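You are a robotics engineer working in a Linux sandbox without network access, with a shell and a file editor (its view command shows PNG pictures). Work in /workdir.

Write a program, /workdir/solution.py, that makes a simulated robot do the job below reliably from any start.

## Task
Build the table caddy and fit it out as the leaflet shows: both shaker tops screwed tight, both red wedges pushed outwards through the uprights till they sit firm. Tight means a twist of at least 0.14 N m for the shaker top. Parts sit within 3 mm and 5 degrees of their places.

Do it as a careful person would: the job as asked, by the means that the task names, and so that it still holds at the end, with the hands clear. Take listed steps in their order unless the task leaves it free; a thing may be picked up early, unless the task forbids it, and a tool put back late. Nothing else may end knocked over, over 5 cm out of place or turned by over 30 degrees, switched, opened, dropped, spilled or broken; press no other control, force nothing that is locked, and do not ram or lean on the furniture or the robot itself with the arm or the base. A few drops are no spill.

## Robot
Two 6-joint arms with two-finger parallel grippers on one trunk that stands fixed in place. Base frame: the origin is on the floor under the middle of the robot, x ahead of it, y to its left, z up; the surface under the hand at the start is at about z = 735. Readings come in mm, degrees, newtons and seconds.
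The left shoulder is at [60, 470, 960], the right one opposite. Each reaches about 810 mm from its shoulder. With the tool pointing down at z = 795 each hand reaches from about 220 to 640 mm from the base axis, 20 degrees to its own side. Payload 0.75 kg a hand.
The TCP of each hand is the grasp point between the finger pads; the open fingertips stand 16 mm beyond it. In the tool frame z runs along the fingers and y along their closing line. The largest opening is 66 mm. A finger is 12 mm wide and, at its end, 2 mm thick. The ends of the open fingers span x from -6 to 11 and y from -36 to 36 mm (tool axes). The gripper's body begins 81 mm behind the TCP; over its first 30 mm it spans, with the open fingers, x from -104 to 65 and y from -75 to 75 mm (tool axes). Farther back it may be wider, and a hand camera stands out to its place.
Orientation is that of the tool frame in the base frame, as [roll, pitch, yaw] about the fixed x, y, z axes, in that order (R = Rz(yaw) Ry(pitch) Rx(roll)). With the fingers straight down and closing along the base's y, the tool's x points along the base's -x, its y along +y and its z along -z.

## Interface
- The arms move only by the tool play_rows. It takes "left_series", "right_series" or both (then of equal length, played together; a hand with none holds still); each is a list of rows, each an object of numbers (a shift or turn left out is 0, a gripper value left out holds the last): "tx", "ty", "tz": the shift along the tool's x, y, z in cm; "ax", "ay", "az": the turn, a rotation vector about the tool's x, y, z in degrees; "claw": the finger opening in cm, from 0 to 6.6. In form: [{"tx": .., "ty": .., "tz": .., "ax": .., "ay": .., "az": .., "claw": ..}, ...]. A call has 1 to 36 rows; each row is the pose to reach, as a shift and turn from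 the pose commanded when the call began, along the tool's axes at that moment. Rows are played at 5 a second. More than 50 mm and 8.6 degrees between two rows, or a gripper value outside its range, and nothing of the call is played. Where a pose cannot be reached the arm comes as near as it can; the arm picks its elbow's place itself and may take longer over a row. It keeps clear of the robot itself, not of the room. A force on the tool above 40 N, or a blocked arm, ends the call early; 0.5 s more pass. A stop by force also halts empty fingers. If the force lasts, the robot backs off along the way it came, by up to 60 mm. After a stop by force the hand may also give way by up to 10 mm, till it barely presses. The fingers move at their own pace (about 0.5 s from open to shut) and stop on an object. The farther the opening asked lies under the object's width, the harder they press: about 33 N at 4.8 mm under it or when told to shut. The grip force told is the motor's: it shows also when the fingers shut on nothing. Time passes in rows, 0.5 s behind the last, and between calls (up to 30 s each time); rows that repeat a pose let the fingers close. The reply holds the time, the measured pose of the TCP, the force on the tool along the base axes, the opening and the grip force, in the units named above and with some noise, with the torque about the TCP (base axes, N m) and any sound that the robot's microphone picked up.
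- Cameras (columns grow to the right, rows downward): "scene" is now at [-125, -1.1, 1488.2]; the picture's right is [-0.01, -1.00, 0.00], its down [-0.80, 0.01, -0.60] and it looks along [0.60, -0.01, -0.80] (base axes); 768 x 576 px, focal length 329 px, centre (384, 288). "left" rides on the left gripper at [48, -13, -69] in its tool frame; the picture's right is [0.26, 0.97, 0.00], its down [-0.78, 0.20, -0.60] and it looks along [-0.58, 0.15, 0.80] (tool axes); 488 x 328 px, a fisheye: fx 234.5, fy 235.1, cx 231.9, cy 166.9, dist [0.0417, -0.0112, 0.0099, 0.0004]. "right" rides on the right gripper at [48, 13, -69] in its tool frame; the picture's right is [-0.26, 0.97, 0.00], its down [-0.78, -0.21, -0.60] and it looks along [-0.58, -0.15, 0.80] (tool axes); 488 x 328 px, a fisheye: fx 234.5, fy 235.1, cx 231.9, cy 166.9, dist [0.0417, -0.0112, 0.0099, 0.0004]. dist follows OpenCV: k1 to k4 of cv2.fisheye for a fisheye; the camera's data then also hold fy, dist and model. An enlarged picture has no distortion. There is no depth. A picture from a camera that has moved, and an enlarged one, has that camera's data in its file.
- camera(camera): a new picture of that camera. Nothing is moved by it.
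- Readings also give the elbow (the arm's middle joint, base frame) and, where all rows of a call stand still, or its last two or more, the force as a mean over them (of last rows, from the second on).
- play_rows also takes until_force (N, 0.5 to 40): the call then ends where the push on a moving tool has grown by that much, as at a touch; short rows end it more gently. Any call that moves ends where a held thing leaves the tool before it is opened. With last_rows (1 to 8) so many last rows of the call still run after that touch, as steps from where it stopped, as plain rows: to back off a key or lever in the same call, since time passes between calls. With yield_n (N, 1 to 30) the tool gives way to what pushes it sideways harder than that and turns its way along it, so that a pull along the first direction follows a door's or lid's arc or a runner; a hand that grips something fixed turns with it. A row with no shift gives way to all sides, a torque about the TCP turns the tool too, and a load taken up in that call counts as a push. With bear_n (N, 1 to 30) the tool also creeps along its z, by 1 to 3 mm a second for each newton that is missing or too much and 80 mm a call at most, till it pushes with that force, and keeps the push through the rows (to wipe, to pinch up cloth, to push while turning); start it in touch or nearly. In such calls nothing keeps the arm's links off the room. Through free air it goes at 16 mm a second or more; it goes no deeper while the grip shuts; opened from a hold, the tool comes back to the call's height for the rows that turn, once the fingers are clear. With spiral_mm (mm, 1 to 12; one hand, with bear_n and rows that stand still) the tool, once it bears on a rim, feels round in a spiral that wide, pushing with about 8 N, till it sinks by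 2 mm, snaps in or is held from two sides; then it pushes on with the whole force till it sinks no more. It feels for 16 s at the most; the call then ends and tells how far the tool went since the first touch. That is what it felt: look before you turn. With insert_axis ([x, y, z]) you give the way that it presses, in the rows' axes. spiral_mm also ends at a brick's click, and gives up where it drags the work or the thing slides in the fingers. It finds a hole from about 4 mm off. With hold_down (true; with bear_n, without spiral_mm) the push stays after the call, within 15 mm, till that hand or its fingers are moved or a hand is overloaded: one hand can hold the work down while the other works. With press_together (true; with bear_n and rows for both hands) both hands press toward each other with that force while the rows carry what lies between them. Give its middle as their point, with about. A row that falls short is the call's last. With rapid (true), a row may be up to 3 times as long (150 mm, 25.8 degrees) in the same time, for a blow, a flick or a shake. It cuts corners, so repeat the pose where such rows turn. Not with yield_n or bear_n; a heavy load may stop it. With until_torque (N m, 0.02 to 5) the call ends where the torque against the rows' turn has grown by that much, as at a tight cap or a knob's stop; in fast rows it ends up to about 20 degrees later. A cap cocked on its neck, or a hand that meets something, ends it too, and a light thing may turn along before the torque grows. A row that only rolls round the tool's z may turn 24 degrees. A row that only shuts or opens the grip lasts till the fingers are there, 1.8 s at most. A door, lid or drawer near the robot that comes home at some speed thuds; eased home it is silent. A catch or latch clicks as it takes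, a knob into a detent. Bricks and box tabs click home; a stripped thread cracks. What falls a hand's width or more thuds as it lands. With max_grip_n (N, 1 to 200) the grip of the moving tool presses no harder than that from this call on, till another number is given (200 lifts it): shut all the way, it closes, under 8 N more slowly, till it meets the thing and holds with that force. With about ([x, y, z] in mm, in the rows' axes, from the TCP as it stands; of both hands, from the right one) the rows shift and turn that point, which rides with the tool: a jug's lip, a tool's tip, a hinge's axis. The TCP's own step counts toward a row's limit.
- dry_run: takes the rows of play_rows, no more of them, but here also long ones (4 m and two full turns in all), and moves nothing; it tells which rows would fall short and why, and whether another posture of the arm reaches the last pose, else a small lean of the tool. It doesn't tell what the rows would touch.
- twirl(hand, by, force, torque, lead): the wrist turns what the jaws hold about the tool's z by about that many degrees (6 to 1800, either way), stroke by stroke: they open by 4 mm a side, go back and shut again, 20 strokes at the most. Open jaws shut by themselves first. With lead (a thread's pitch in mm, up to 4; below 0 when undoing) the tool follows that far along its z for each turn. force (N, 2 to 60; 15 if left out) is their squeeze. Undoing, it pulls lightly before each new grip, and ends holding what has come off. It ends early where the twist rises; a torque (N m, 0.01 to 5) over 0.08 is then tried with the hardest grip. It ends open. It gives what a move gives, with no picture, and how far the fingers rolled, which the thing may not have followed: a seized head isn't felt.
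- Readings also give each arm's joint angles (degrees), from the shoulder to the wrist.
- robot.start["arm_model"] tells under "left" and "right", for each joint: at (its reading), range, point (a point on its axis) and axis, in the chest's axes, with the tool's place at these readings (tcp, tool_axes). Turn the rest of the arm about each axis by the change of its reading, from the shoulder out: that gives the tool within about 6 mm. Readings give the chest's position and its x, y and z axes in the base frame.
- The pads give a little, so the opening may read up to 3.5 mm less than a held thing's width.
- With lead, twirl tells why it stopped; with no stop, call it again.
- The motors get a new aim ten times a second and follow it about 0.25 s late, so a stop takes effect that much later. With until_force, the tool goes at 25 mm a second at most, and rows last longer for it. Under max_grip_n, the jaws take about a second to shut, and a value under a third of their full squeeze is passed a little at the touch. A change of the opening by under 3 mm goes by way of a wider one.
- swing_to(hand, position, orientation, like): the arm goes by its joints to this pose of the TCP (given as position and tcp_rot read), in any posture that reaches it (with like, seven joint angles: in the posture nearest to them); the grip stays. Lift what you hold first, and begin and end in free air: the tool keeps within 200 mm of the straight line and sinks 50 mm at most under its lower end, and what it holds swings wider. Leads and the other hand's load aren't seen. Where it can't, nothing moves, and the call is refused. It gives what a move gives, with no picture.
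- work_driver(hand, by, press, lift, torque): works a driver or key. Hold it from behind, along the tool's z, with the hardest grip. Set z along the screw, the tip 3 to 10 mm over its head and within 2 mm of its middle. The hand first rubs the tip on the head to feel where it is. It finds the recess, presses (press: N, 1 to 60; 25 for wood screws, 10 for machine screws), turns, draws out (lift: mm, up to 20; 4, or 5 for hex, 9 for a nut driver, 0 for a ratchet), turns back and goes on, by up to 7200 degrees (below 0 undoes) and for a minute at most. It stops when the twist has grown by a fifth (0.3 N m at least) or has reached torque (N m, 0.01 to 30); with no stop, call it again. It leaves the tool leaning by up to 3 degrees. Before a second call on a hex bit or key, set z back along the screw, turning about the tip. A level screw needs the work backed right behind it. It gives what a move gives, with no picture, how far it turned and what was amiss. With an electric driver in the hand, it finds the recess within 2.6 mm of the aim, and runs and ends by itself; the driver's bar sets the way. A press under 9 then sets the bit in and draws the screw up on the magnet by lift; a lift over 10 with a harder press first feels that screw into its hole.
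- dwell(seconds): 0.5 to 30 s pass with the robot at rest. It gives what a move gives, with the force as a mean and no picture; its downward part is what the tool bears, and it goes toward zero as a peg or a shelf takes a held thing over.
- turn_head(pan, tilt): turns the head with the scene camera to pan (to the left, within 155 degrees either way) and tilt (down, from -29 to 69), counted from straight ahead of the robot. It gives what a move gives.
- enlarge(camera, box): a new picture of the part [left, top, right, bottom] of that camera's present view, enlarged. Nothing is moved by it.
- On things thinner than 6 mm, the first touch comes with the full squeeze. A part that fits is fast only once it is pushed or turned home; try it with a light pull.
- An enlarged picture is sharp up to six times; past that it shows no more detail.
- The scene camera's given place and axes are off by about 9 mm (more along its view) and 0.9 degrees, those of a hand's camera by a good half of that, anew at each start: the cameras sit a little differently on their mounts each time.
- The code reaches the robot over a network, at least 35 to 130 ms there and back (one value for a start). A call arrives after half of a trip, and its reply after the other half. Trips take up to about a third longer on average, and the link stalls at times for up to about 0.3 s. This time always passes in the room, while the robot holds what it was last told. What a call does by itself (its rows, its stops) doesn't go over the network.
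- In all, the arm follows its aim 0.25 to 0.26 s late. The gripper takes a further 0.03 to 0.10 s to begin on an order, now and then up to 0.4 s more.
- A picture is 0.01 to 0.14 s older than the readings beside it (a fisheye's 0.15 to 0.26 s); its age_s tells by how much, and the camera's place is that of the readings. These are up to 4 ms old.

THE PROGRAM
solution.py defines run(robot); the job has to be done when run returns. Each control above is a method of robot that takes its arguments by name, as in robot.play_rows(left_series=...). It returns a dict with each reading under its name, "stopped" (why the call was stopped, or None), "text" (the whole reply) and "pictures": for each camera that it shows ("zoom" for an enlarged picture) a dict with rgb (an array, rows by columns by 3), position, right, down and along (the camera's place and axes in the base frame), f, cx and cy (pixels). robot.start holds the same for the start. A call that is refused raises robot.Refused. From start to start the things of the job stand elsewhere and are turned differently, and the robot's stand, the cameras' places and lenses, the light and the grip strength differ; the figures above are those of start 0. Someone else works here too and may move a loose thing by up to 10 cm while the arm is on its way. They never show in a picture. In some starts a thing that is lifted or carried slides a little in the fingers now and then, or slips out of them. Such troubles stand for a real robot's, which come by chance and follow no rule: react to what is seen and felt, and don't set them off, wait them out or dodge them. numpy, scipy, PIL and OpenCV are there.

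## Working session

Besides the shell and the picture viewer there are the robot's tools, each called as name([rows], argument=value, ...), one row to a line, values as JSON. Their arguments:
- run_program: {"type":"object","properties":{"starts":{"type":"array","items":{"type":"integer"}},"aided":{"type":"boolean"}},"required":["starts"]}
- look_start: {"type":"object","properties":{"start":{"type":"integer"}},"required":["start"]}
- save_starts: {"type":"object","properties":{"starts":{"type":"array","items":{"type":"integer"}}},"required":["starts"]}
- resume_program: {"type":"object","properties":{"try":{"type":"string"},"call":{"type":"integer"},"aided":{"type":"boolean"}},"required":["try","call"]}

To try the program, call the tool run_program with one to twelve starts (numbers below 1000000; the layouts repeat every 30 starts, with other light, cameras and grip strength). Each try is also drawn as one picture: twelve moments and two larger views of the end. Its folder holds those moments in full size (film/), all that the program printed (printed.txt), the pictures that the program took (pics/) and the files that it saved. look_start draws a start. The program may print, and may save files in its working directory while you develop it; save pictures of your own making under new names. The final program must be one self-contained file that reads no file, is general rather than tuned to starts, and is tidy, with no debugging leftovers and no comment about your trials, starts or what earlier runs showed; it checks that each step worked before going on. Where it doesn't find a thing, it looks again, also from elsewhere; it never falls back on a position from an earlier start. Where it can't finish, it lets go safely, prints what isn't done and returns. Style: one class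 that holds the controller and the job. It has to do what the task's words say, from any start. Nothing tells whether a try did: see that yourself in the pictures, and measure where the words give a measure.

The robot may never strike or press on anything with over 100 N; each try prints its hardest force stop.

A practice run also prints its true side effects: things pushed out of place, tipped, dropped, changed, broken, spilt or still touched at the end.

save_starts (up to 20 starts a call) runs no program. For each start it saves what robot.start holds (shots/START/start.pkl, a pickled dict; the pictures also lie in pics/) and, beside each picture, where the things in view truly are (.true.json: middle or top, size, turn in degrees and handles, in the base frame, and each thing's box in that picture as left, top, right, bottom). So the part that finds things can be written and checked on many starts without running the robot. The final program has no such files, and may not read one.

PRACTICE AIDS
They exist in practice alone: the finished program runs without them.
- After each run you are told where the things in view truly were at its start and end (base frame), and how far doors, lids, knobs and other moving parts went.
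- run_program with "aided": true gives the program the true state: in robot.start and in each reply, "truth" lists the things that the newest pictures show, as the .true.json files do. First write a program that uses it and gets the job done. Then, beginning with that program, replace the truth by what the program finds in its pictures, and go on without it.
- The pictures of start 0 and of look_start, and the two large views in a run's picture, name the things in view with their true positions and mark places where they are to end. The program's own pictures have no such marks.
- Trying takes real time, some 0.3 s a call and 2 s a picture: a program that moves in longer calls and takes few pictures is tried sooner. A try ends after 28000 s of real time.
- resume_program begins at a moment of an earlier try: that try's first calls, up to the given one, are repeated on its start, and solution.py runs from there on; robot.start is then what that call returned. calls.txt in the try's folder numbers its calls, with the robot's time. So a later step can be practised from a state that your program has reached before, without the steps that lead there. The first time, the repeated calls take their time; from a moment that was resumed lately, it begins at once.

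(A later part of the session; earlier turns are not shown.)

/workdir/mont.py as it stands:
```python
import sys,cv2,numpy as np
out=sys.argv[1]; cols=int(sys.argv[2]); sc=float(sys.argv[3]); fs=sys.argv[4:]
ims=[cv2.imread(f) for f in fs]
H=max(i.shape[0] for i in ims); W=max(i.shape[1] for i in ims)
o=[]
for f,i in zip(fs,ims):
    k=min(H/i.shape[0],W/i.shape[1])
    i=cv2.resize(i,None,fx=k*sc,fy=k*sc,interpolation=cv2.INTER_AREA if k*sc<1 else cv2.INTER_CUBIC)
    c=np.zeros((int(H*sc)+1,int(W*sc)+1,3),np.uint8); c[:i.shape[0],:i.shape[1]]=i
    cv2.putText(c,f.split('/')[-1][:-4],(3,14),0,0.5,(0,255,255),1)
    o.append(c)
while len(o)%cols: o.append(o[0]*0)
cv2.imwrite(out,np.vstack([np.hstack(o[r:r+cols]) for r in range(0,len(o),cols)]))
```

```bash
cd /workdir; cat dev/lib.py dev/kin.py dev/t1.py dev/t2.py dev/t3.py dev/t4.py
```

```text
import glob,pickle,sys,time
for _f in sorted(glob.glob('/workdir/src/[a-y]_*.py')):
    exec(compile(open(_f).read(),_f,'exec'))
np.set_printoptions(precision=2,suppress=True,linewidth=170)
def draw(sightings,view=None,scale=1,crop=None):
    view=view or sightings[0].view
    im=cv2.resize(view.rgb[:,:,::-1],None,fx=scale,fy=scale,interpolation=cv2.INTER_CUBIC).copy()
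    allp=[]
    for s in sightings:
        if s.view is not view or len(s.points)<=5: continue
        px=(project(view,local(s.camera.pose,apply(s.body.pose,s.points)))+0.5)*scale-0.5
        allp.append(px)
        fo=getattr(s,'found',None)
        if fo is None or len(fo)!=len(px): fo=np.ones(len(px))
        for p,f in zip(px,fo):
            cv2.circle(im,(int(p[0]*16),int(p[1]*16)),12,(0,255,0) if f>0.5 else (255,0,255),-1,cv2.LINE_AA,4)
    if crop and allp:
        a=np.vstack(allp); lo=np.maximum(a.min(0)-crop,0).astype(int); hi=(a.max(0)+crop).astype(int)
        im=im[lo[1]:hi[1],lo[0]:hi[0]]
    return im
def grid(ims,cols,name='/workdir/pics/m.png'):
    H=max(i.shape[0] for i in ims); W=max(i.shape[1] for i in ims); o=[]
    for i in ims:
        c=np.zeros((H,W,3),np.uint8); c[:i.shape[0],:i.shape[1]]=i; o.append(c)
    while len(o)%cols: o.append(o[0]*0)
    cv2.imwrite(name,np.vstack([np.hstack(o[r:r+cols]) for r in range(0,len(o),cols)]))
def tpose(t): return shift(t['centre'][0],t['centre'][1],t['foot_top_z'][0])@turn(Z,t['yaw'])
def fitdims(groups,makers,params,free,iters=4,sig=3.0,blurs=(1.2,0.8,0.7)):
    """groups: lists of sightings with .key ; makers[key](params)->shape. Gauss-Newton on dims with poses eliminated."""
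    from scipy.spatial import cKDTree
    state=[]
    for g in groups:
        fr,n=link_frames(g)
        z=np.zeros(n)
        for f in fr:
            if f.doubt.shape[1] and f.carrier is None:
                D=f.pose@inverse(f.start); tw=np.r_[apply(D,f.pivot)-f.pivot,rotation_vector(D)]
                z[f.columns]=np.linalg.lstsq(f.doubt,tw,rcond=None)[0]
        state.append(z)
    p0=dict(params)
    for it in range(iters):
        sh={k:m(params) for k,m in makers.items()}
        dsh=[{k:m({**params,n:params[n]+1e-3}) for k,m in makers.items()} for n in free]
        H=np.eye(len(free))/sig**2; b=np.array([p0[n]-params[n] for n in free])/sig**2; ms=[]; Ks=[]
        for gi,g in enumerate(groups):
            fr,n=link_frames(g); set_frames(fr,state[gi])
            for s in g:
                if getattr(s,'key',None) in sh: s.shape=sh[s.key]
                choose_edges(s)
            g=[s for s in g if len(s.points)>5]
            z,_=refine(g,fr,state[gi],blurs); state[gi]=z
            refine(g,fr,z,blurs[-1:]); set_frames(fr,z)
            A=np.zeros((n+len(free),)*2); A[:n,:n]=np.eye(n); c=np.r_[-z,np.zeros(len(free))]
            for s in g:
                px,nr,sl=linearise(s); rows=np.einsum('ni,nij->nj',nr,sl); J=np.zeros((len(px),len(free)))
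                if getattr(s,'key',None) in sh:
                    eye=local(s.body.pose,s.camera.pose[:3,3])
                    def pts(x): return outline(Record(**{**vars(x),'pieces':[]}),eye)[0]
                    P=pts(s.shape); idx=cKDTree(P).query(s.points)[1]
                    for j,d in enumerate(dsh):
                        Q=pts(d[s.key])
                        if len(Q)!=len(P) or np.abs(Q-P).max()==0: continue
                        J[:,j]=((project(s.view,local(s.camera.pose,apply(s.body.pose,Q[idx])))-px)*nr).sum(1)*1e3
                R=np.c_[rows,J]; w=s.weights*s.found
                A+=(R.T*w)@R; c+=R.T@(w*s.misses); ms.append(s.match)
            K=np.linalg.solve(A[:n,:n],A[:n,n:]) if n else np.zeros((0,len(free)))
            H+=A[n:,n:]-A[n:,:n]@K; b+=c[n:]-K.T@c[:n]; Ks.append(K)
        d=np.linalg.solve(H,b)
        for nme,x in zip(free,d): params[nme]+=x
        for gi,K in enumerate(Ks): state[gi]=state[gi]-K@d; set_frames(link_frames(groups[gi])[0],state[gi])
    sd=np.sqrt(np.diag(np.linalg.inv(H)))
    print('match %.2f'%np.mean(ms),' '.join('%s=%.2f(%.2f)'%(n,params[n],s) for n,s in zip(free,sd)))
def scatter(series,w=260,h=220):
    im=np.full((h,w,3),255,np.uint8); a=np.vstack([np.c_[x,y] for x,y in series]); lo=a.min(0)-1e-6; hi=a.max(0)+1e-6
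    f=lambda x,y:(int(8+(x-lo[0])/(hi[0]-lo[0])*(w-16)),int(h-16-(y-lo[1])/(hi[1]-lo[1])*(h-30)))
    cv2.line(im,f(0,lo[1]),f(0,hi[1]),(200,)*3); cv2.line(im,f(lo[0],0),f(hi[0],0),(200,)*3); cv2.rectangle(im,(0,0),(w-1,h-1),(0,0,0))
    for k,(x,y) in enumerate(series):
        for p in zip(x,y): cv2.circle(im,f(*p),2,[(255,0,0),(0,160,0),(0,0,255),(200,0,200),(0,160,220),(0,0,0)][k%6],-1)
    cv2.putText(im,'x %.2f..%.2f y %.2f..%.2f'%(lo[0],hi[0],lo[1],hi[1]),(4,h-3),0,.4,(0,0,0))
    return im
import numpy as np, cv2, pickle
from scipy.spatial.transform import Rotation as Rot
np.set_printoptions(precision=2,suppress=True,linewidth=160)
def rv(v):
    return cv2.Rodrigues(np.asarray(v,float))[0]
def Rz(a): return rv([0,0,np.radians(a)])
def Ry(a): return rv([0,np.radians(a),0])
def Rx(a): return rv([np.radians(a),0,0])
def TF(R=np.eye(3),p=(0,0,0)):
    T=np.eye(4); T[:3,:3]=R; T[:3,3]=p; return T
def inv(T):
    return TF(T[:3,:3].T,-T[:3,:3].T@T[:3,3])
def logR(R): return Rot.from_matrix(R).as_rotvec()
DOWN=np.diag([-1.,1,-1])
def read(r,h): return TF(Rot.from_euler('xyz',r[h+'_tcp_rot'],degrees=True).as_matrix(),r[h+'_position'])
def camT(p):
    R=np.c_[p['right'],p['down'],p['along']]; u,_,v=np.linalg.svd(R); return TF(u@v,p['position'])
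def project(p,X,T=None):
    T=camT(p) if T is None else T
    c=(np.atleast_2d(X)-T[:3,3])@T[:3,:3]
    if p.get('model')=='fisheye':
        r=np.hypot(c[:,0],c[:,1])+1e-9; th=np.arctan2(r,c[:,2]); k=p['dist']
        td=th*(1+k[0]*th**2+k[1]*th**4+k[2]*th**6+k[3]*th**8)
        return np.c_[p['cx']+p['f']*td*c[:,0]/r,p['cy']+p['fy']*td*c[:,1]/r]
    return np.c_[p['cx']+p['f']*c[:,0]/c[:,2],p['cy']+p['f']*c[:,1]/c[:,2]]
class Kin:
    def __init__(s,m,chest=(0,0,960)):
        k=[0,1,3,4,5,6]
        s.at=np.radians(np.array(m['at'])[k]); s.rng=np.radians(np.array(m['range'])[k])
        s.pt=np.array(m['point'])[k]+chest; s.ax=np.array(m['axis'])[k]; s.ax/=np.linalg.norm(s.ax,axis=1)[:,None]
        u,_,v=np.linalg.svd(np.array(m['tool_axes']).T)
        s.T0=TF(u@v,np.array(m['tcp'])+chest)
    def fk(s,q,full=False):
        T=np.eye(4); P=[];A=[]
        for i in range(6):
            P.append(T[:3,:3]@s.pt[i]+T[:3,3]); A.append(T[:3,:3]@s.ax[i])
            R=rv(s.ax[i]*(q[i]-s.at[i])); T=T@TF(R,s.pt[i]-R@s.pt[i])
        T=T@s.T0
        return (T,np.array(P),np.array(A)) if full else T
def joints(r,h): return np.radians(np.array(r[h+'_joint angles'])[[0,1,3,4,5,6]])
def swing(robot,h,T,**k):
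    return robot.swing_to(hand=h,position=[float(x) for x in T[:3,3]],orientation=[float(x) for x in Rot.from_matrix(T[:3,:3]).as_euler('xyz',degrees=True)],**k)
SH={'left':np.array([60,470,960.]),'right':np.array([60,-470,960.])}
def reach(h,T): return np.linalg.norm(T[:3,3]-199.8*T[:3,2]-SH[h])
from lib import *
P=dict(bc=8,bl=13,bw=31,bb=1.5,post=108,pc=8,pl=13,pw=36,pb=1.5,sq=64,su=46,sv=58,ru=66,rv=-56,rr=22,mr=17,hc=8,hl=13,hw=25,hb=1.5,BL=256,BW=200,BT=16,PT=8)
def plate(p):
    s=board(256,200,p['PT'],p['pc'],(p['pl'],p['pw']),p['pb'],p['post'])
    for g in(-1,1):
        add_slot(s,p['sq'],p['sq'],g*p['su'],p['sv'],p['PT'],p['pb']); add_bore(s,p['rr'],g*p['ru'],p['rv'],p['PT'],p['pb'])
    add_bore(s,p['mr'],0,p['rv'],p['PT'],p['pb']); return s
M={'caddy base':lambda p:board(p['BL'],p['BW'],p['BT'],p['bc'],(p['bl'],p['bw']),p['bb'],p['post']),'pierced plate':plate,'handle bar':lambda p:board(270,36,14,p['hc'],(p['hl'],p['hw']),p['hb'],p['post'])}
if __name__=='__main__':
  G=[]
  for st in (10,9,2):
    D=pickle.load(open(f'/workdir/runs/008_start{st}/out.pkl','rb'))
    T=[r for t,r in D if t=='scene'][0]['truth']
    pics=[r['pictures']['zoom'] for t,r in D if t=='szoom']
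    V=[make_view(p) for p in pics[:6]]
    cam=frame(camera_pose(pics[0]),spread(8,0.8))
    S=[]
    for t in T:
        if t['name'] in M:
            b=frame(tpose(t),spread([.3,.3,0],[0,0,.3]) if t['name']!='pierced plate' else np.zeros((6,0))); sh=M[t['name']](P)
            for v in V[3:]:
                s=sighting(v,cam,sh,b); s.key=t['name']; S.append(s)
    t0=time.time(); r=fit(S); print(st,time.time()-t0,r.match,r.count,twist_between(cam.start,cam.pose)*[1,1,1,57.3,57.3,57.3],[round(s.match,2) for s in S])
    G.append(S)
  for k in range(2): fitdims(G,M,P,list(P))
  for S in G: cam=S[0].camera; print(twist_between(cam.start,cam.pose)*[1,1,1,57.3,57.3,57.3],[round(s.match,2) for s in S])
  S=G[0]; grid([draw(S,S[1].view,2)],1)
from t1 import *
P.update(bl=12.5,bw=30.5,bb=1.4,pl=13.2,pw=35.3,pb=1.1,sq=64.9,sv=57.2,rv=-56,hl=13.1,hw=25.1)
def rpose(r,h): return pose(Rotation.from_euler('xyz',r[h+'_tcp_rot'],degrees=True).as_matrix(),r[h+'_position'])
def rq(r,h): return np.radians(np.array(r[h+'_joint angles'])[[0,1,3,4,5,6]])*joint_signs(h)
if __name__=='__main__':
  OUT={};G=[]
  for st in (10,9,2):
    D=pickle.load(open(f'/workdir/runs/008_start{st}/out.pkl','rb'))
    T=[r for t,r in D if t=='scene'][0]['truth']
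    pics=[r['pictures']['zoom'] for t,r in D if t=='szoom']
    V=[make_view(p) for p in pics[:6]]
    cam=frame(camera_pose(pics[0]),spread(8,0.8)); S=[];B={};SH={k:m(P) for k,m in M.items()}
    for t in T:
        if t['name'] in M:
            B[t['name']]=b=frame(tpose(t),spread([.3,.3,0],[0,0,.3]) if t['name']!='pierced plate' else np.zeros((6,0)))
            for v in V[3:]: S.append(sighting(v,cam,SH[t['name']],b)); S[-1].key=t['name']
    fit(S); G.append(S); rec=[]
    for i,(tag,r) in enumerate(D):
        if tag=='m':
            last=r
            if 'cmd' in r: cmd=r['cmd']
        if tag.startswith('hand_'):
            h=tag[5:]; p=r['pictures']['zoom']; v=make_view(p); C=camera_pose(p)
            c=frame(C,spread(8,2.5))
            S=[sighting(v,c,SH[k],frame(B[k].pose)) for k in B]
            for s,k in zip(S,B): s.key=k
            f=fit(S)
            tw=twist_between(C,c.pose); sd=np.sqrt(np.diag(c.doubt@f.covariance@c.doubt.T))
            rec.append(dict(h=h,i=i,q=rq(last,h),T=rpose(last,h),C=C,true=c.pose,cov=c.doubt@f.covariance@c.doubt.T,match=f.match,count=f.count,cmd=cmd,F=last[h+'_ft_force'],Tq=last[h+'_ft_torque']))
            v.distances=None
            if f.match>0.6 and f.count>300 and len(rec)%3==0: G.append(S)
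            if st==10 and h=='right': print(h,'%.2f %4d'%(f.match,f.count),tw*[1,1,1,57.3,57.3,57.3],'%.2f'%sd[:3].max(),np.degrees(rec[-1]['q']).round().astype(int))
    OUT[st]=dict(rec=rec,cam=cam.pose,B={k:b.pose for k,b in B.items()})
    del D
  pickle.dump(OUT,open('kin.pkl','wb'))
  fitdims(G,M,P,list(P),iters=2)
from lib import *
from scipy.optimize import least_squares
O=pickle.load(open('kin.pkl','rb'))
def grav(h,q):
    T,J,P=forward(h,q); A=J[3:].T
    ms=[((P[1]+P[2])/2*0.4+0.6*P[2],0.8,2),((P[2]+P[3])/2,0.75,3),(apply(T,[-12,0,-110]),0.8,6)]
    tau=np.zeros(6)
    for c,m,n in ms:
        for j in range(n): tau[j]+=np.cross(c-P[j],[0,0,-9.81*m])@A[j]/1000
    return tau
for st in O:
  for h in('left','right'):
    R=[r for r in O[st]['rec'] if r['h']==h and r['match']>0.45 and r['count']>300]
    for r in R:
        q=r['q'].copy()
        T,J,_=forward(h,q); r['fkerr']=twist_between(T,r['T'])
        W=np.array([10,10,10,1000,1000,1000.]); q=q+np.linalg.solve((J.T*W**2)@J+np.eye(6)*2000**2,(J.T*W**2)@r['fkerr']); r['q2']=q
        r['tau']=grav(h,q)
        qc=q.copy()
        for k in range(5): T,J,_=forward(h,qc); qc+=np.linalg.solve(J,twist_between(T,r['cmd']))
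        r['dq']=qc-q
        r['L']=np.linalg.cholesky(np.linalg.inv(r['cov']+np.diag([.3,.3,.3,.001,.001,.001])**2)).T
    M0=inverse(R[0]['T'])@R[0]['C']
    U=np.array([1,1,1,.01745,.01745,.01745])
    def model(x,r):
        dq=np.radians(x[:6]+x[12:18]*r['tau']+x[18:24]*np.tanh(r['tau']/0.05)+x[30:36]*r['dq']*57.3)
        T,J,P=forward(h,r['q2']+dq)
        Lk=np.c_[unit(P[2]-P[1]),unit(P[3]-P[2])]
        T=T.copy(); T[:3,3]+=Lk@x[36:38]
        T=twisted(T,x[24:30]*U,shoulder(h)); C=T@twisted(M0,x[6:12]*U)
        A=np.eye(6); A[:3,3:]=-skew(C[:3,3]-T[:3,3]); J=A@J*.01745
        B=np.eye(6); B[:3,3:]=-skew(C[:3,3]-shoulder(h))
        return C,np.c_[J,np.kron(np.eye(2),T[:3,:3])*U,J*r['tau'],J*np.tanh(r['tau']/0.05),B*U,J*r['dq']*57.3,np.r_[Lk,Lk*0]]
    print(st,h,len(R))
    for mode in ('','s','sb','o','os','osb','osbdl'):
        sg=np.r_[[3]*6,4,4,4,.5,.5,.5,np.array([1,1,1,3,3,3])*('s' in mode),[.5*('b' in mode)]*6,np.array([3,3,3,.3,.3,.3])*('o' in mode),[.3*('d' in mode)]*6,[2*('l' in mode)]*2]
        z=np.zeros(38)
        for it in range(6):
            H=np.eye(38); g=-z; cost=0;E=[]
            for r in R:
                C,J=model(z*sg,r); e=twist_between(C,r['true']); E.append(e); e=r['L']@e; J=r['L']@J*sg; w=1/np.sqrt(1+e@e/9)
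                H+=w*J.T@J; g=g+w*J.T@e; cost+=w*e@e
            z+=np.linalg.solve(H,g)
        x=z*sg; e=np.array(E)/U
        print('  ',mode.ljust(6),'%4.0f'%cost,1.48*np.median(np.abs(e),0))
    print('      off',x[:6],'mount',x[6:12],'\n      sag',x[12:18],'back',x[18:24],'\n      base',x[24:30],'dir',x[30:36],x[36:])
from lib import *
O=pickle.load(open('kin.pkl','rb'))
def grav(h,q):
    T,J,P=forward(h,q); A=J[3:].T
    ms=[((P[1]+P[2])/2*0.4+0.6*P[2],0.8,2),((P[2]+P[3])/2,0.75,3),(apply(T,[-12,0,-110]),0.8,6)]
    tau=np.zeros(6)
    for c,m,n in ms:
        for j in range(n): tau[j]+=np.cross(c-P[j],[0,0,-9.81*m])@A[j]/1000
    return tau
ax=[[] for _ in range(18)]
for st in O:
  for h in('left','right'):
    R=[r for r in O[st]['rec'] if r['h']==h]; A=[];prev=None
    for r in R:
        q=r['q'].copy(); T,J,_=forward(h,q)
        W=np.array([10,10,10,1000,1000,1000.]); q=q+np.linalg.solve((J.T*W**2)@J+np.eye(6)*1000**2,(J.T*W**2)@twist_between(T,r['T']))
        qc=q.copy()
        for k in range(5): T,J2,_=forward(h,qc); qc+=np.linalg.solve(J2,twist_between(T,r['cmd']))
        A.append([np.degrees(qc-q),J.T@np.r_[np.array(r['F'])/1000,r['Tq']],grav(h,q),np.degrees(q-(prev if prev is not None else q))]); prev=q
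    A=np.array(A); o=[]
    for j in range(6):
        ax[0*6+j].append((A[:,0,j],A[:,1,j])); ax[1*6+j].append((A[:,2,j],A[:,0,j])); ax[2*6+j].append((np.arcsinh(A[:,3,j]*3),A[:,0,j]))
        B=np.c_[np.radians(A[:,0,j]),A[:,2,j]]; c=np.linalg.lstsq(B,A[:,1,j],rcond=None)[0]; o.append([*c,(B@c-A[:,1,j]).std()])
    print(st,h,*np.array(o).T)
grid([scatter(a) for a in ax],6)
```

```bash
cd /workdir; cat dev/t6.py dev/t7.py dev/e3.py dev/e4.py; ls runs; ls runs/008_start10; ls shots/0 shots/0/pics
```

```text
from t2 import *
FP=dict(ax=9,az=16,bx=-1,cx=-13,dx=5,dz=-4,ex=-7,fx=21,gx=23,t0=2,t1=15,t2=20,gb=0,ez=-56,k=6,kx=0,bz=16)
def finger(p,s):
    sh=new_shape(); g=p['gb']
    V=lambda x,z,t=0:np.array([x,s*(g+t+p['k']*(16-z)/71+p['kx']*x/20),z])
    th=lambda z:p['t0']+(p['t1']-p['t0'])*(p['az']-z)/(p['az']+35)
    A,B,C,D,E,F,G=[(p['ax'],p['az']),(p['bx'],p['bz']),(p['cx'],-50),(p['dx'],p['dz']),(p['ex'],-50),(p['fx']-4,-40),(p['gx']-1,-35)]
    add_line(sh,[V(*u) for u in (G,A,B,C)],1.5,closed=False)
    add_line(sh,[V(*u) for u in (E,D,F)],1.5,0.7,closed=False)
    add_line(sh,[V(*u,th(u[1])) for u in (G,A)],1.5,closed=False)
    for q in ((A,G,F,D),(B,C,E,D),(A,B,D)): add_piece(sh,1,[V(*u) for u in q],[V(*u,th(u[1])) for u in q])
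    q=[(17,-40),G,(33,-48),(33,-58),(27,-80),(17,-80)]; add_piece(sh,1,[V(*u) for u in q],[V(*u,22) for u in q])
    q=[(-14,-50),(20,-54),(20,-80),(-14,-80)]; add_piece(sh,1,[V(*u) for u in q],[V(*u,22) for u in q])
    return sh
MK={s:(lambda p,s=s:finger(p,s)) for s in(-1,1)}
def sight(v,c,w):
    sh={s:MK[s](FP) for s in MK}; fr={s:frame(shift(0,s*w/2,0)) for s in MK}; o=[]
    for s in MK: o.append(sighting(v,c,sh[s],fr[s],[(sh[-s],fr[-s])])); o[-1].key=s
    return o
data=[]
for st in (10,9,2):
    D=pickle.load(open(f'/workdir/runs/008_start{st}/out.pkl','rb'))
    for h in SIDE:
        F=[(D[i-1][1],r['pictures']['zoom']) for i,(t,r) in enumerate(D) if t=='fing_'+h]
        data.append((inverse(rpose(F[0][0],h))@camera_pose(F[0][1]),[(make_view(p),r[h+'_gripper_width']) for r,p in F[:4]]))
from scipy.optimize import least_squares
M0,V=data[1]
obs=[(0,-1,'ax','az',141,206),(0,-1,'bx','az',152,225),(0,-1,'dx','dz',128,245),(2,-1,'ax','az',191,193),(2,-1,'bx','az',199,216),(2,-1,'dx','dz',183,235),(0,1,'ax','az',313,163),(0,1,'bx','az',315,187),(0,1,'dx','dz',335,201),(2,1,'ax','az',256,177)]
nm=['ax','bx','dx','dz']
def res(x):
    p={**FP,**dict(zip(nm,x[6:]))}; M=twisted(M0,x[:6]*[3,3,3,.005,.005,.005])
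    return np.r_[np.concatenate([project(V[k][0],local(M,[p[a],s*V[k][1]/2,p[b]]))-[u,v] for k,s,a,b,u,v in obs]),x[:6]]
s=least_squares(res,np.r_[np.zeros(6),[FP[n] for n in nm]]); print(s.x,s.cost); FP.update(zip(nm,s.x[6:]))
c=frame(twisted(M0,s.x[:6]*[3,3,3,.005,.005,.005]),spread(.05,.01)); S=sum([sight(v,c,w) for v,w in V],[]); link_frames(S)
for bl in (10,5,2): fitdims([S],MK,FP,['cx','ex','fx','gx','t1'],blurs=(bl,),iters=4)
fr=[k for k in FP if k not in('t2','ez')]
fitdims([S],MK,FP,fr)
for rep in range(2):
    G=[]
    for M0,V in data:
        c=frame(M0,spread(3.5,.35)); S=sum([sight(v,c,w) for v,w in V],[]); f=fit(S); G.append(S)
        if rep: print('%.2f'%f.match,twist_between(M0,c.pose)*[1,1,1,57.3,57.3,57.3],np.sqrt(np.diag(f.covariance))*[3.5,3.5,3.5,.35,.35,.35])
    if not rep:
      for st in range(30):
        d=pickle.load(open(f'/workdir/shots/{st}/start.pkl','rb'))
        for h in SIDE:
            p=d['pictures'][h]; c=frame(inverse(rpose(d,h))@camera_pose(p),spread(3.5,.35)); S=sight(make_view(p),c,d[h+'_gripper_width']); f=fit(S); S[0].view.distances=None
            if f.match>0.6: G.append(S)
      print(len(G)); fitdims(G,MK,FP,fr,iters=5)
grid([draw(G[k],G[k][j].view) for k,j in((1,0),(1,4),(2,2))],3)
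s=open('t6.py').read(); exec(s[:s.index('obs=[')])
pts={(0,-1):dict(A=(226,128),B=(244,160),D=(205,192),E=(103,537),F=(25,346)),
(1,-1):dict(A=(1047,118),B=(1063,152),D=(1031,183),E=(950,531),F=(878,333)),
(2,-1):dict(A=(305,689),B=(319,726),D=(296,755),E=(236,1106),F=(168,902)),
(3,-1):dict(A=(1116,682),B=(1128,720),D=(1111,748),E=(1074,1102),F=(1030,892)),
(0,1):dict(A=(500,62),B=(503,100),D=(533,120),E=(725,480),F=(692,229)),
(1,1):dict(A=(1236,71),B=(1240,113),D=(1257,130),E=(1407,488),F=(1363,249)),
(2,1):dict(A=(413,662),E=(537,1075),F=(480,847))}
N='ABDEFG'
def res(x):
    M=twisted(M0,x[:6]*[3,3,3,.005,.005,.005]); Q=dict(zip(N,x[6:].reshape(-1,3))); o=[x[:6],(x[:3]*3-[-2.97,5.59,-2.47])*0.5]
    for (k,s),d in pts.items():
        for n,(u,v) in d.items():
            o.append(project(V[k][0],local(M,Q[n]*[1,s,1]+[0,s*V[k][1]/2,0]))-[(u-781*(k%2))/1.6,(v-581*(k//2)+200)/1.6])
    return np.concatenate(o)
s=least_squares(res,np.r_[np.zeros(6),9,0,16,-1,0,16,5,0,-4,-7,0,-55,18,0,-45,22,0,-40]); print(s.x[:6]*[3,3,3,.29,.29,.29],s.cost,dict(zip(N,s.x[6:].reshape(-1,3))))
Q=dict(zip(N,s.x[6:].reshape(-1,3)))
FP.update(ax=Q['A'][0],az=Q['A'][2],bx=Q['B'][0],bz=Q['B'][2],dx=Q['D'][0],dz=Q['D'][2],ex=np.interp(-50,[Q['E'][2],Q['D'][2]],[Q['E'][0],Q['D'][0]]),fx=4+Q['F'][0]-.5,gb=Q['A'][1],k=Q['E'][1]-Q['A'][1],cx=-18,gx=21,t0=1,t1=13)
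c=frame(twisted(M0,s.x[:6]*[3,3,3,.005,.005,.005]),spread(.05,.01)); S=sum([sight(v,c,w) for v,w in V],[]); link_frames(S)
for bl in (8,4,2): fitdims([S],MK,FP,['cx','fx','gx','t1'],blurs=(bl,),iters=4)
fr=[k for k in FP if k not in('t2','ez')]
fitdims([S],MK,FP,fr)
for rep in range(3):
    G=[]
    for M0,V in data:
        c=frame(M0,spread(3.5,.35)); S=sum([sight(v,c,w) for v,w in V],[]); f=fit(S); G.append(S)
        if rep==2: print('%.2f'%f.match,twist_between(M0,c.pose)*[1,1,1,57.3,57.3,57.3],np.sqrt(np.diag(f.covariance))*[3.5,3.5,3.5,.35,.35,.35])
    if rep<2:
      for st in range(30):
        d=pickle.load(open(f'/workdir/shots/{st}/start.pkl','rb'))
        for h in SIDE:
            p=d['pictures'][h]; c=frame(inverse(rpose(d,h))@camera_pose(p),spread(3.5,.35)); S=sight(make_view(p),c,d[h+'_gripper_width']); f=fit(S); S[0].view.distances=None
            if f.match>0.6: G.append(S)
      print(len(G)); fitdims(G,MK,FP,fr,iters=5)
      e=np.array([twist_between(g[0].camera.start,g[0].camera.pose) for g in G])*[1,1,1,57,57,57]; print(e.mean(0),e.std(0))
import time
def run(robot):
    out=[('start',robot.start)]
    rng=np.random.default_rng(int(abs(robot.start['left_position'][1]*10)))
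    def keep(r,tag):
        out.append((tag,r)); return r
    keep(swing(robot,'left',TF(DOWN,[330,600,1100])),'m')
    keep(swing(robot,'right',TF(DOWN,[330,-700,1100])),'m')
    robot.turn_head(pan=0,tilt=48)
    r=keep(robot.camera(camera='scene'),'scene'); p=r['pictures']['scene']; T=r['truth']
    def zoom(X,w):
        u,v=project(p,X)[0]; h=w*.75
        keep(robot.enlarge(camera='scene',box=[u-w/2,v-h/2,u+w/2,v+h/2]),'szoom')
    for y in (370,0,-370): zoom([450,y,770],768*p['f']/1300)
    for t in T:
        if max(t['size'])>100: zoom(t['centre'],128)
    cen={t['name']:np.array(t['centre']) for t in T}
    for h,sg in (('left',1),('right',-1)):
        keep(swing(robot,h,TF(Ry(25)@DOWN,[450,sg*380,1050])),'m')
        for c in (6.6,4.5,2.5,1.0,0):
            t0=time.time()
            r=keep(robot.play_rows(**{h+'_series':[{'claw':c}]*3}),'m')
            t1=time.time()
            keep(robot.enlarge(camera=h,box=[72,8,392,328]),'fing_'+h)
            print(c,r[h+'_gripper_width'],list(r['pictures']),t1-t0,time.time()-t1)
        robot.play_rows(**{h+'_series':[{'claw':6.6}]*3})
        n=0
        while n<22:
            aim=cen['caddy base']+[-40,sg*40,0] if (h=='right' or n%2) else cen['pierced plate']
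            R=Rz(rng.uniform(-180,180))@Ry(-rng.uniform(0,45)); R=R@DOWN@Rz(rng.uniform(-180,180))
            X=aim-rng.uniform(300,420)*(R@[-.58,.15*sg,.8])-R@[48,-13*sg,-69]+R@[-60,0,0]
            G=TF(R,X)
            if not 300<reach(h,G)<590 or X[2]<1010 or X[0]<230 or X[0]>650: continue
            try: r=swing(robot,h,G)
            except robot.Refused: continue
            r['cmd']=G; keep(r,'m'); n+=1
            keep(robot.dwell(seconds=0.5),'m')
            keep(robot.enlarge(camera=h,box=[82,0,382,300]),'hand_'+h)
            if n in (5,15):
                for k in range(10):
                    d=rng.normal(size=3)*(0.15 if k<5 else 0.5); a=rng.normal(size=3)*(0.4 if k<5 else 1.5)
                    r=robot.play_rows(**{h+'_series':[dict(tx=d[0],ty=d[1],tz=d[2],ax=a[0],ay=a[1],az=a[2])]*3})
                    G=G@TF(rv(np.radians(a)),d*10); r['cmd']=G; keep(r,'m')
                    keep(robot.enlarge(camera=h,box=[82,0,382,300]),'hand_'+h)
        keep(swing(robot,h,TF(DOWN,[330,sg*650,1100])),'m')
    pickle.dump(out,open('out.pkl','wb'))
    print('\n'*3+' '*2500)
def run(robot):
    out=[]; h='right'
    swing(robot,'left',TF(DOWN,[330,600,1100]))
    def keep(r,tag): r['cmd']=G.copy(); out.append((tag,r))
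    def step(d,tag,prof):
        nonlocal G
        d=G[:3,:3].T@d/10
        r=robot.play_rows(right_series=[dict(tx=d[0]*k,ty=d[1]*k,tz=d[2]*k) for k in prof])
        G=G@TF(np.eye(3),d*10); keep(r,tag)
    ease=lambda n:0.5-0.5*np.cos(np.arange(1,n+1)/n*np.pi)
    for tag,prof,d in (('slow',ease(10),[0,0,30]),('fast',[1],[0,0,30]),('slow',ease(10),[0,0,30]),('hold',[1,1,1,1,1],[0,0,30]),('slow',ease(10),[0,0,30]),('far',ease(8),[-100,-150,-60]),('slow',ease(10),[0,0,30])):
        if not out: G=TF(DOWN,[400,-100,980]); keep(swing(robot,h,G),'swing')
        for k in range(6):
            step(np.array(d),tag,prof); step(-np.array(d),tag,prof)
    for k in range(6):
        for z in (1010,980):
            G=TF(DOWN,[400,-100,z]); keep(swing(robot,h,G),'swing')
    for k in range(36):
        G=TF(DOWN,[400,-100,979-k]); keep(swing(robot,h,G),'s1')
    for z in (1010,980):
        G=TF(DOWN,[400,-100,z]); keep(swing(robot,h,G),'swing')
    for k in range(36):
        step(np.array([0,0,-1]),'r1',[.5,1])
    pickle.dump(out,open('out.pkl','wb'))
002_start1
004_start1
005_start4
006_start4
007_start4
008_start10
008_start2
008_start9
009_start9
010_start9
calls.txt
film
film.png
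out.pkl
pics
printed.txt
solution.py
shots/0:
pics
start.pkl

shots/0/pics:
000_left.json
000_left.png
000_left.true.json
000_right.json
000_right.png
000_right.true.json
000_scene.json
000_scene.png
000_scene.true.json
```

View /workdir/start0/pics/000_scene.png

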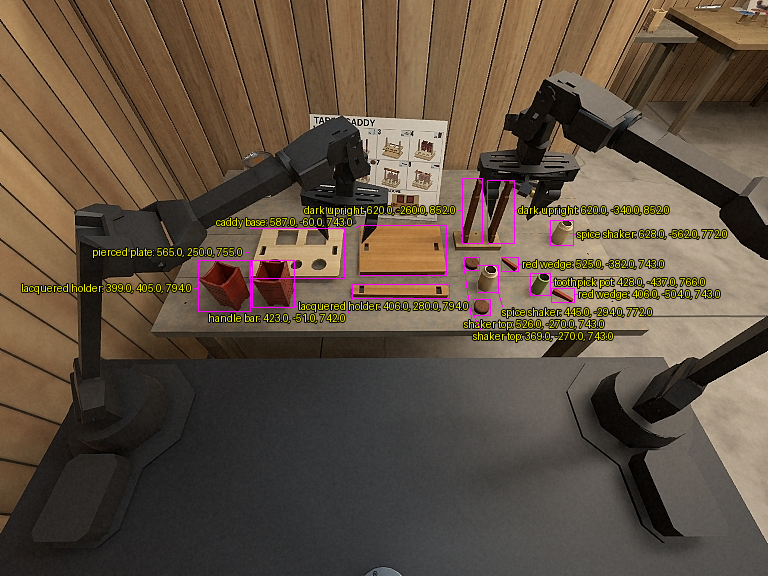

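```bash
cd /workdir; export OMP_NUM_THREADS=1; python3 - <<'E'
import pickle,numpy as np
D=pickle.load(open('runs/004_start1/zooms.pkl','rb'))
print(type(D),len(D))
for i,d in enumerate(D if isinstance(D,list) else D.items()):
    print(i,type(d),[ (x if isinstance(x,str) else (list(x.keys()) if isinstance(x,dict) else type(x))) for x in d] if isinstance(d,(tuple,list)) else list(d.keys()))
D=pickle.load(open('runs/007_start4/out.pkl','rb'))
print(type(D),len(D))
for i,d in enumerate(D if isinstance(D,list) else D.items()):
    print(i,d[0] if isinstance(d,(tuple,list)) else '', list(d[1].get('pictures',{})) if isinstance(d,(tuple,list)) else list(d.get('pictures',{})))
E
ls runs/007_start4/pics runs/004_start1/pics | head -120
```

```text
<class 'list'> 20
0 <class 'dict'> ['position', 'right', 'down', 'along', 'f', 'cx', 'cy', 'age_s', 'rgb']
1 <class 'dict'> ['position', 'right', 'down', 'along', 'f', 'cx', 'cy', 'age_s', 'rgb']
2 <class 'dict'> ['position', 'right', 'down', 'along', 'f', 'cx', 'cy', 'age_s', 'rgb']
3 <class 'dict'> ['position', 'right', 'down', 'along', 'f', 'cx', 'cy', 'age_s', 'rgb']
4 <class 'dict'> ['position', 'right', 'down', 'along', 'f', 'cx', 'cy', 'age_s', 'rgb']
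5 <class 'dict'> ['position', 'right', 'down', 'along', 'f', 'cx', 'cy', 'age_s', 'rgb']
6 <class 'dict'> ['position', 'right', 'down', 'along', 'f', 'cx', 'cy', 'age_s', 'rgb']
7 <class 'dict'> ['position', 'right', 'down', 'along', 'f', 'cx', 'cy', 'age_s', 'rgb']
8 <class 'dict'> ['position', 'right', 'down', 'along', 'f', 'cx', 'cy', 'age_s', 'rgb']
9 <class 'dict'> ['position', 'right', 'down', 'along', 'f', 'cx', 'cy', 'age_s', 'rgb']
10 <class 'dict'> ['position', 'right', 'down', 'along', 'f', 'cx', 'cy', 'age_s', 'rgb']
11 <class 'dict'> ['position', 'right', 'down', 'along', 'f', 'cx', 'cy', 'age_s', 'rgb']
12 <class 'dict'> ['position', 'right', 'down', 'along', 'f', 'cx', 'cy', 'age_s', 'rgb']
13 <class 'dict'> ['position', 'right', 'down', 'along', 'f', 'cx', 'cy', 'age_s', 'rgb']
14 <class 'dict'> ['position', 'right', 'down', 'along', 'f', 'cx', 'cy', 'age_s', 'rgb']
15 <class 'dict'> ['position', 'right', 'down', 'along', 'f', 'cx', 'cy', 'age_s', 'rgb']
16 <class 'dict'> ['position', 'right', 'down', 'along', 'f', 'cx', 'cy', 'age_s', 'rgb']
17 <class 'dict'> ['position', 'right', 'down', 'along', 'f', 'cx', 'cy', 'age_s', 'rgb']
18 <class 'dict'> ['position', 'right', 'down', 'along', 'f', 'cx', 'cy', 'age_s', 'rgb']
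19 <class 'dict'> ['position', 'right', 'down', 'along', 'f', 'cx', 'cy', 'age_s', 'rgb']
<class 'list'> 37
0 m []
1 m []
2 scene ['scene']
3 leaf ['zoom']
4 m []
5 left ['left']
6 leaf ['zoom']
7 leaf ['zoom']
8 leaf ['zoom']
9 leaf ['zoom']
10 leaf ['zoom']
11 leaf ['zoom']
12 leaf ['zoom']
13 m []
14 m []
15 right ['right']
16 up ['zoom']
17 up ['zoom']
18 up ['zoom']
19 up ['zoom']
20 m []
21 m []
22 grip ['zoom']
23 m []
24 grip ['zoom']
25 m []
26 grip ['zoom']
27 m []
28 m []
29 left ['left']
30 grip ['zoom']
31 m []
32 left ['left']
33 grip ['zoom']
34 m []
35 left ['left']
36 grip ['zoom']
runs/004_start1/pics:
000_left.json
000_left.png
000_right.json
000_right.png
000_scene.json
000_scene.png
005_scene.json
005_scene.png
006_zoom.json
006_zoom.png
007_zoom.json
007_zoom.png
008_zoom.json
008_zoom.png
009_zoom.json
009_zoom.png
010_zoom.json
010_zoom.png
011_zoom.json
011_zoom.png
012_zoom.json
012_zoom.png
013_zoom.json
013_zoom.png
014_zoom.json
014_zoom.png
015_zoom.json
015_zoom.png
016_zoom.json
016_zoom.png
017_zoom.json
017_zoom.png
018_zoom.json
018_zoom.png
019_zoom.json
019_zoom.png
020_zoom.json
020_zoom.png
021_zoom.json
021_zoom.png
022_zoom.json
022_zoom.png
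023_zoom.json
023_zoom.png
024_zoom.json
024_zoom.png

runs/007_start4/pics:
000_left.json
000_left.png
000_right.json
000_right.png
000_scene.json
000_scene.png
005_scene.json
005_scene.png
006_zoom.json
006_zoom.png
008_left.json
008_left.png
009_zoom.json
009_zoom.png
010_zoom.json
010_zoom.png
011_zoom.json
011_zoom.png
012_zoom.json
012_zoom.png
013_zoom.json
013_zoom.png
014_zoom.json
014_zoom.png
015_zoom.json
015_zoom.png
019_right.json
019_right.png
020_zoom.json
020_zoom.png
021_zoom.json
021_zoom.png
022_zoom.json
022_zoom.png
023_zoom.json
023_zoom.png
027_zoom.json
027_zoom.png
029_zoom.json
029_zoom.png
032_zoom.json
032_zoom.png
035_left.json
035_left.png
036_zoom.json
036_zoom.png
039_left.json
039_left.png
040_zoom.json
040_zoom.png
042_left.json
042_left.png
043_zoom.json
043_zoom.png
```

```bash
cd /workdir; python3 mont.py pics/m.png 4 1 runs/007_start4/pics/0{10,11,12,13,14,15}_zoom.png runs/007_start4/pics/009_zoom.png; python3 mont.py pics/m2.png 4 1 runs/007_start4/pics/0{20,21,22,23}_zoom.png
```

```text
(no output)
```

View /workdir/pics/m.png

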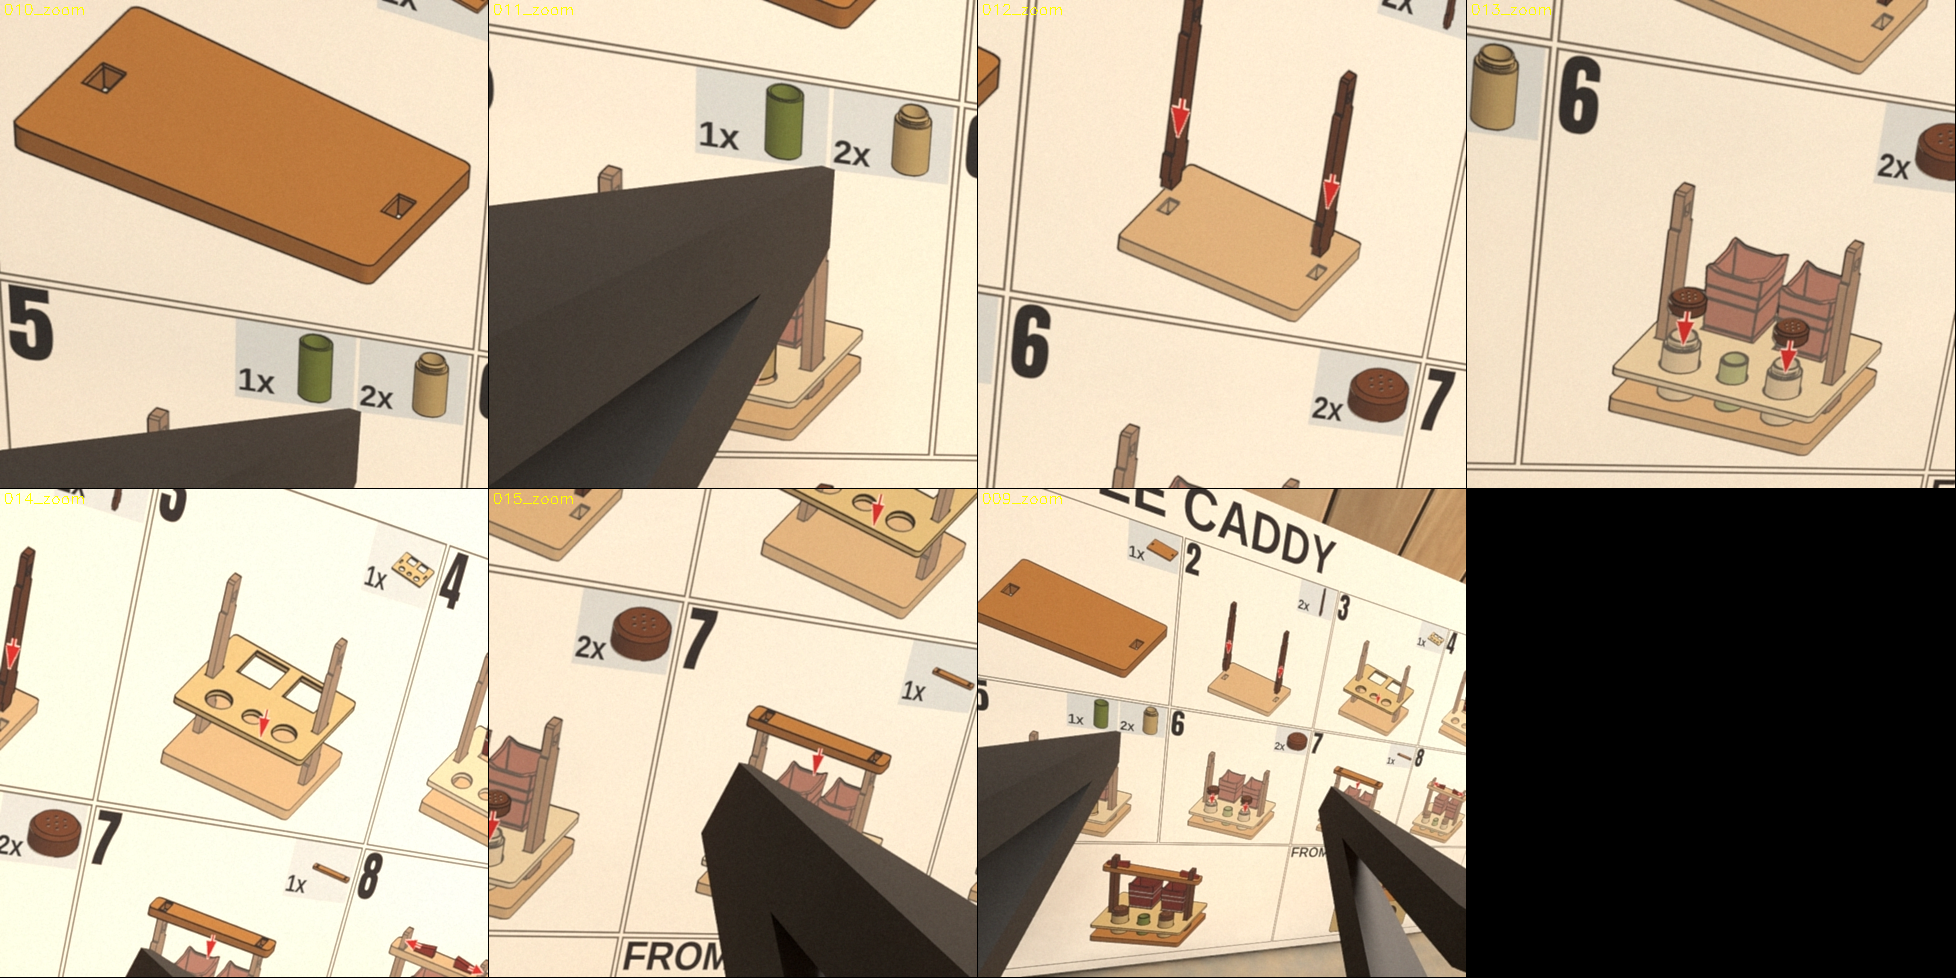

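View /workdir/pics/m2.png

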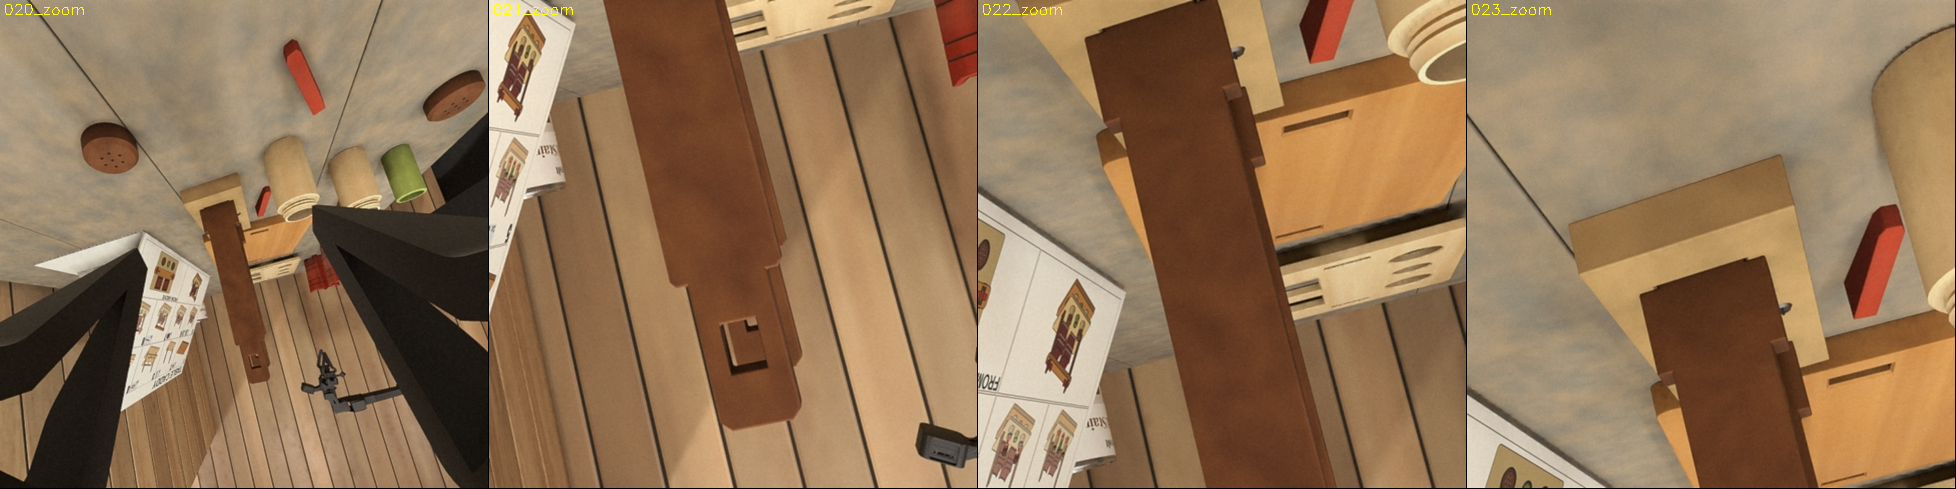

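View /workdir/runs/007_start4/pics/006_zoom.png

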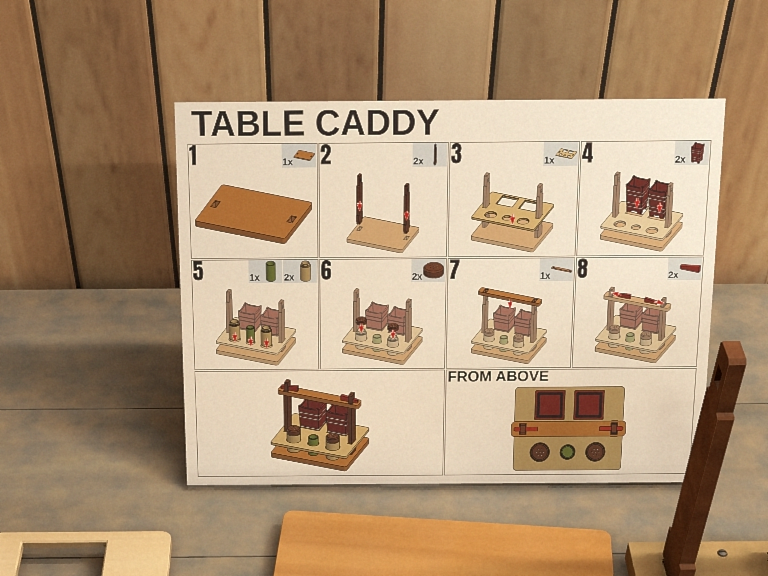

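```bash
cd /workdir; python3 mont.py pics/m.png 5 0.5 runs/004_start1/pics/0{06,07,08,09,10,11,12,13,14,15,16,17,18,19,20,21,22,23,24}_zoom.png; cat runs/004_start1/solution.py; cat runs/007_start4/solution.py | tail -40
```

```text
import numpy as np, cv2, pickle
from scipy.spatial.transform import Rotation as Rot
def run(robot):
    s=robot.start
    print(s.keys())
    for hand,y in (('left',620),('right',-700)):
        r=robot.swing_to(hand=hand,position=[330,y,1100],orientation=[180,0,180])
        print(r['text'])
    r=robot.turn_head(pan=0,tilt=45)
    r=robot.camera(camera='scene')
    print(r['text'])
    p=r['pictures']['scene']
    def proj(X):
        d=np.array(X)-p['position']; z=d@p['along']
        return p['cx']+p['f']*(d@p['right'])/z, p['cy']+p['f']*(d@p['down'])/z
    out=[p]
    T=r['truth']
    print(T)
    T=T['things'] if isinstance(T,dict) else T
    pl=[t for t in T if t['name']=='pierced plate'][0]['centre']
    def zoom(X,w):
        u,v=proj(X); h=w*0.75
        r=robot.enlarge(camera='scene',box=[int(u-w/2),int(v-h/2),int(u-w/2)+int(w),int(v-h/2)+int(h)])
        z=r['pictures']['zoom']; print(r['text'],z['rgb'].shape,{k:v for k,v in z.items() if k!='rgb'})
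        out.append(z)
    L=np.array([pl[0]+230,pl[1]-250,880])
    zoom(L,170)
    for dy in (90,-90):
        for dz in (70,-50):
            zoom(L+[0,dy,dz],80)
    for t in T:
        zoom(t['centre'],128 if max(t['size'])>150 else 64)
    pickle.dump(out,open('zooms.pkl','wb'))
    def keep(r,tag):
        out.append((tag,r)); return r
    def zoom(cam,X,w,tag):
        p=last[cam]; u,v=project(p,X)[0]; h=w*p['rgb'].shape[0]/p['rgb'].shape[1]
        try:
            r=robot.enlarge(camera=cam,box=[u-w/2,v-h/2,u+w/2,v+h/2])
        except robot.Refused as e:
            print('refused',tag,e); return
        z=r['pictures']['zoom']; print(tag,len(out),u,v,r['text'],z['rgb'].shape,{k:v for k,v in z.items() if k!='rgb'})
        keep(r,tag)
    last={}
    def pic(cam):
        r=keep(robot.camera(camera=cam),cam); last[cam]=r['pictures'][cam]; print(cam,list(r.keys()),last[cam]['position'],last[cam]['along'])
    keep(swing(robot,'left',TF(DOWN,[380,480,1100])),'m')
    keep(swing(robot,'right',TF(DOWN,[330,-600,1100])),'m')
    robot.turn_head(pan=0,tilt=45)
    pic('scene')
    zoom('scene',[800,-50,850],180,'leaf')
    keep(swing(robot,'left',TF(Rz(-15)@Ry(-85)@DOWN@Rz(180),[650,0,950])),'m')
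    pic('left')
    zoom('left',[800,-50,850],280,'leaf')
    for y in (50,-50,-150):
        for z in (900,830):
            zoom('left',[800,y,z],110,'leaf')
    keep(swing(robot,'left',TF(DOWN,[380,480,1100])),'m')
    keep(swing(robot,'right',TF(Rz(90)@Ry(-50)@DOWN,[560,-560,900])),'m')
    pic('right')
    zoom('right',[570,-340,852],330,'up')
    for z in (940,860,780):
        zoom('right',[570,-340,z],110,'up')
    keep(swing(robot,'right',TF(DOWN,[400,-450,1050])),'m')
    for yaw in (0,90,180):
        keep(swing(robot,'right',TF(Rz(yaw)@DOWN,[330,-100,1000])),'m')
        zoom('scene',[330,-100,1080],190,'grip')
    keep(swing(robot,'left',TF(Rz(-90)@Ry(-60)@DOWN,[330,150,1000])),'m')
    for yaw in (180,90,0):
        keep(swing(robot,'right',TF(Rz(yaw)@DOWN,[330,-100,1000])),'m')
        pic('left')
        zoom('left',[330,-100,1080],280,'grip')
    pickle.dump(out,open('out.pkl','wb'))
```

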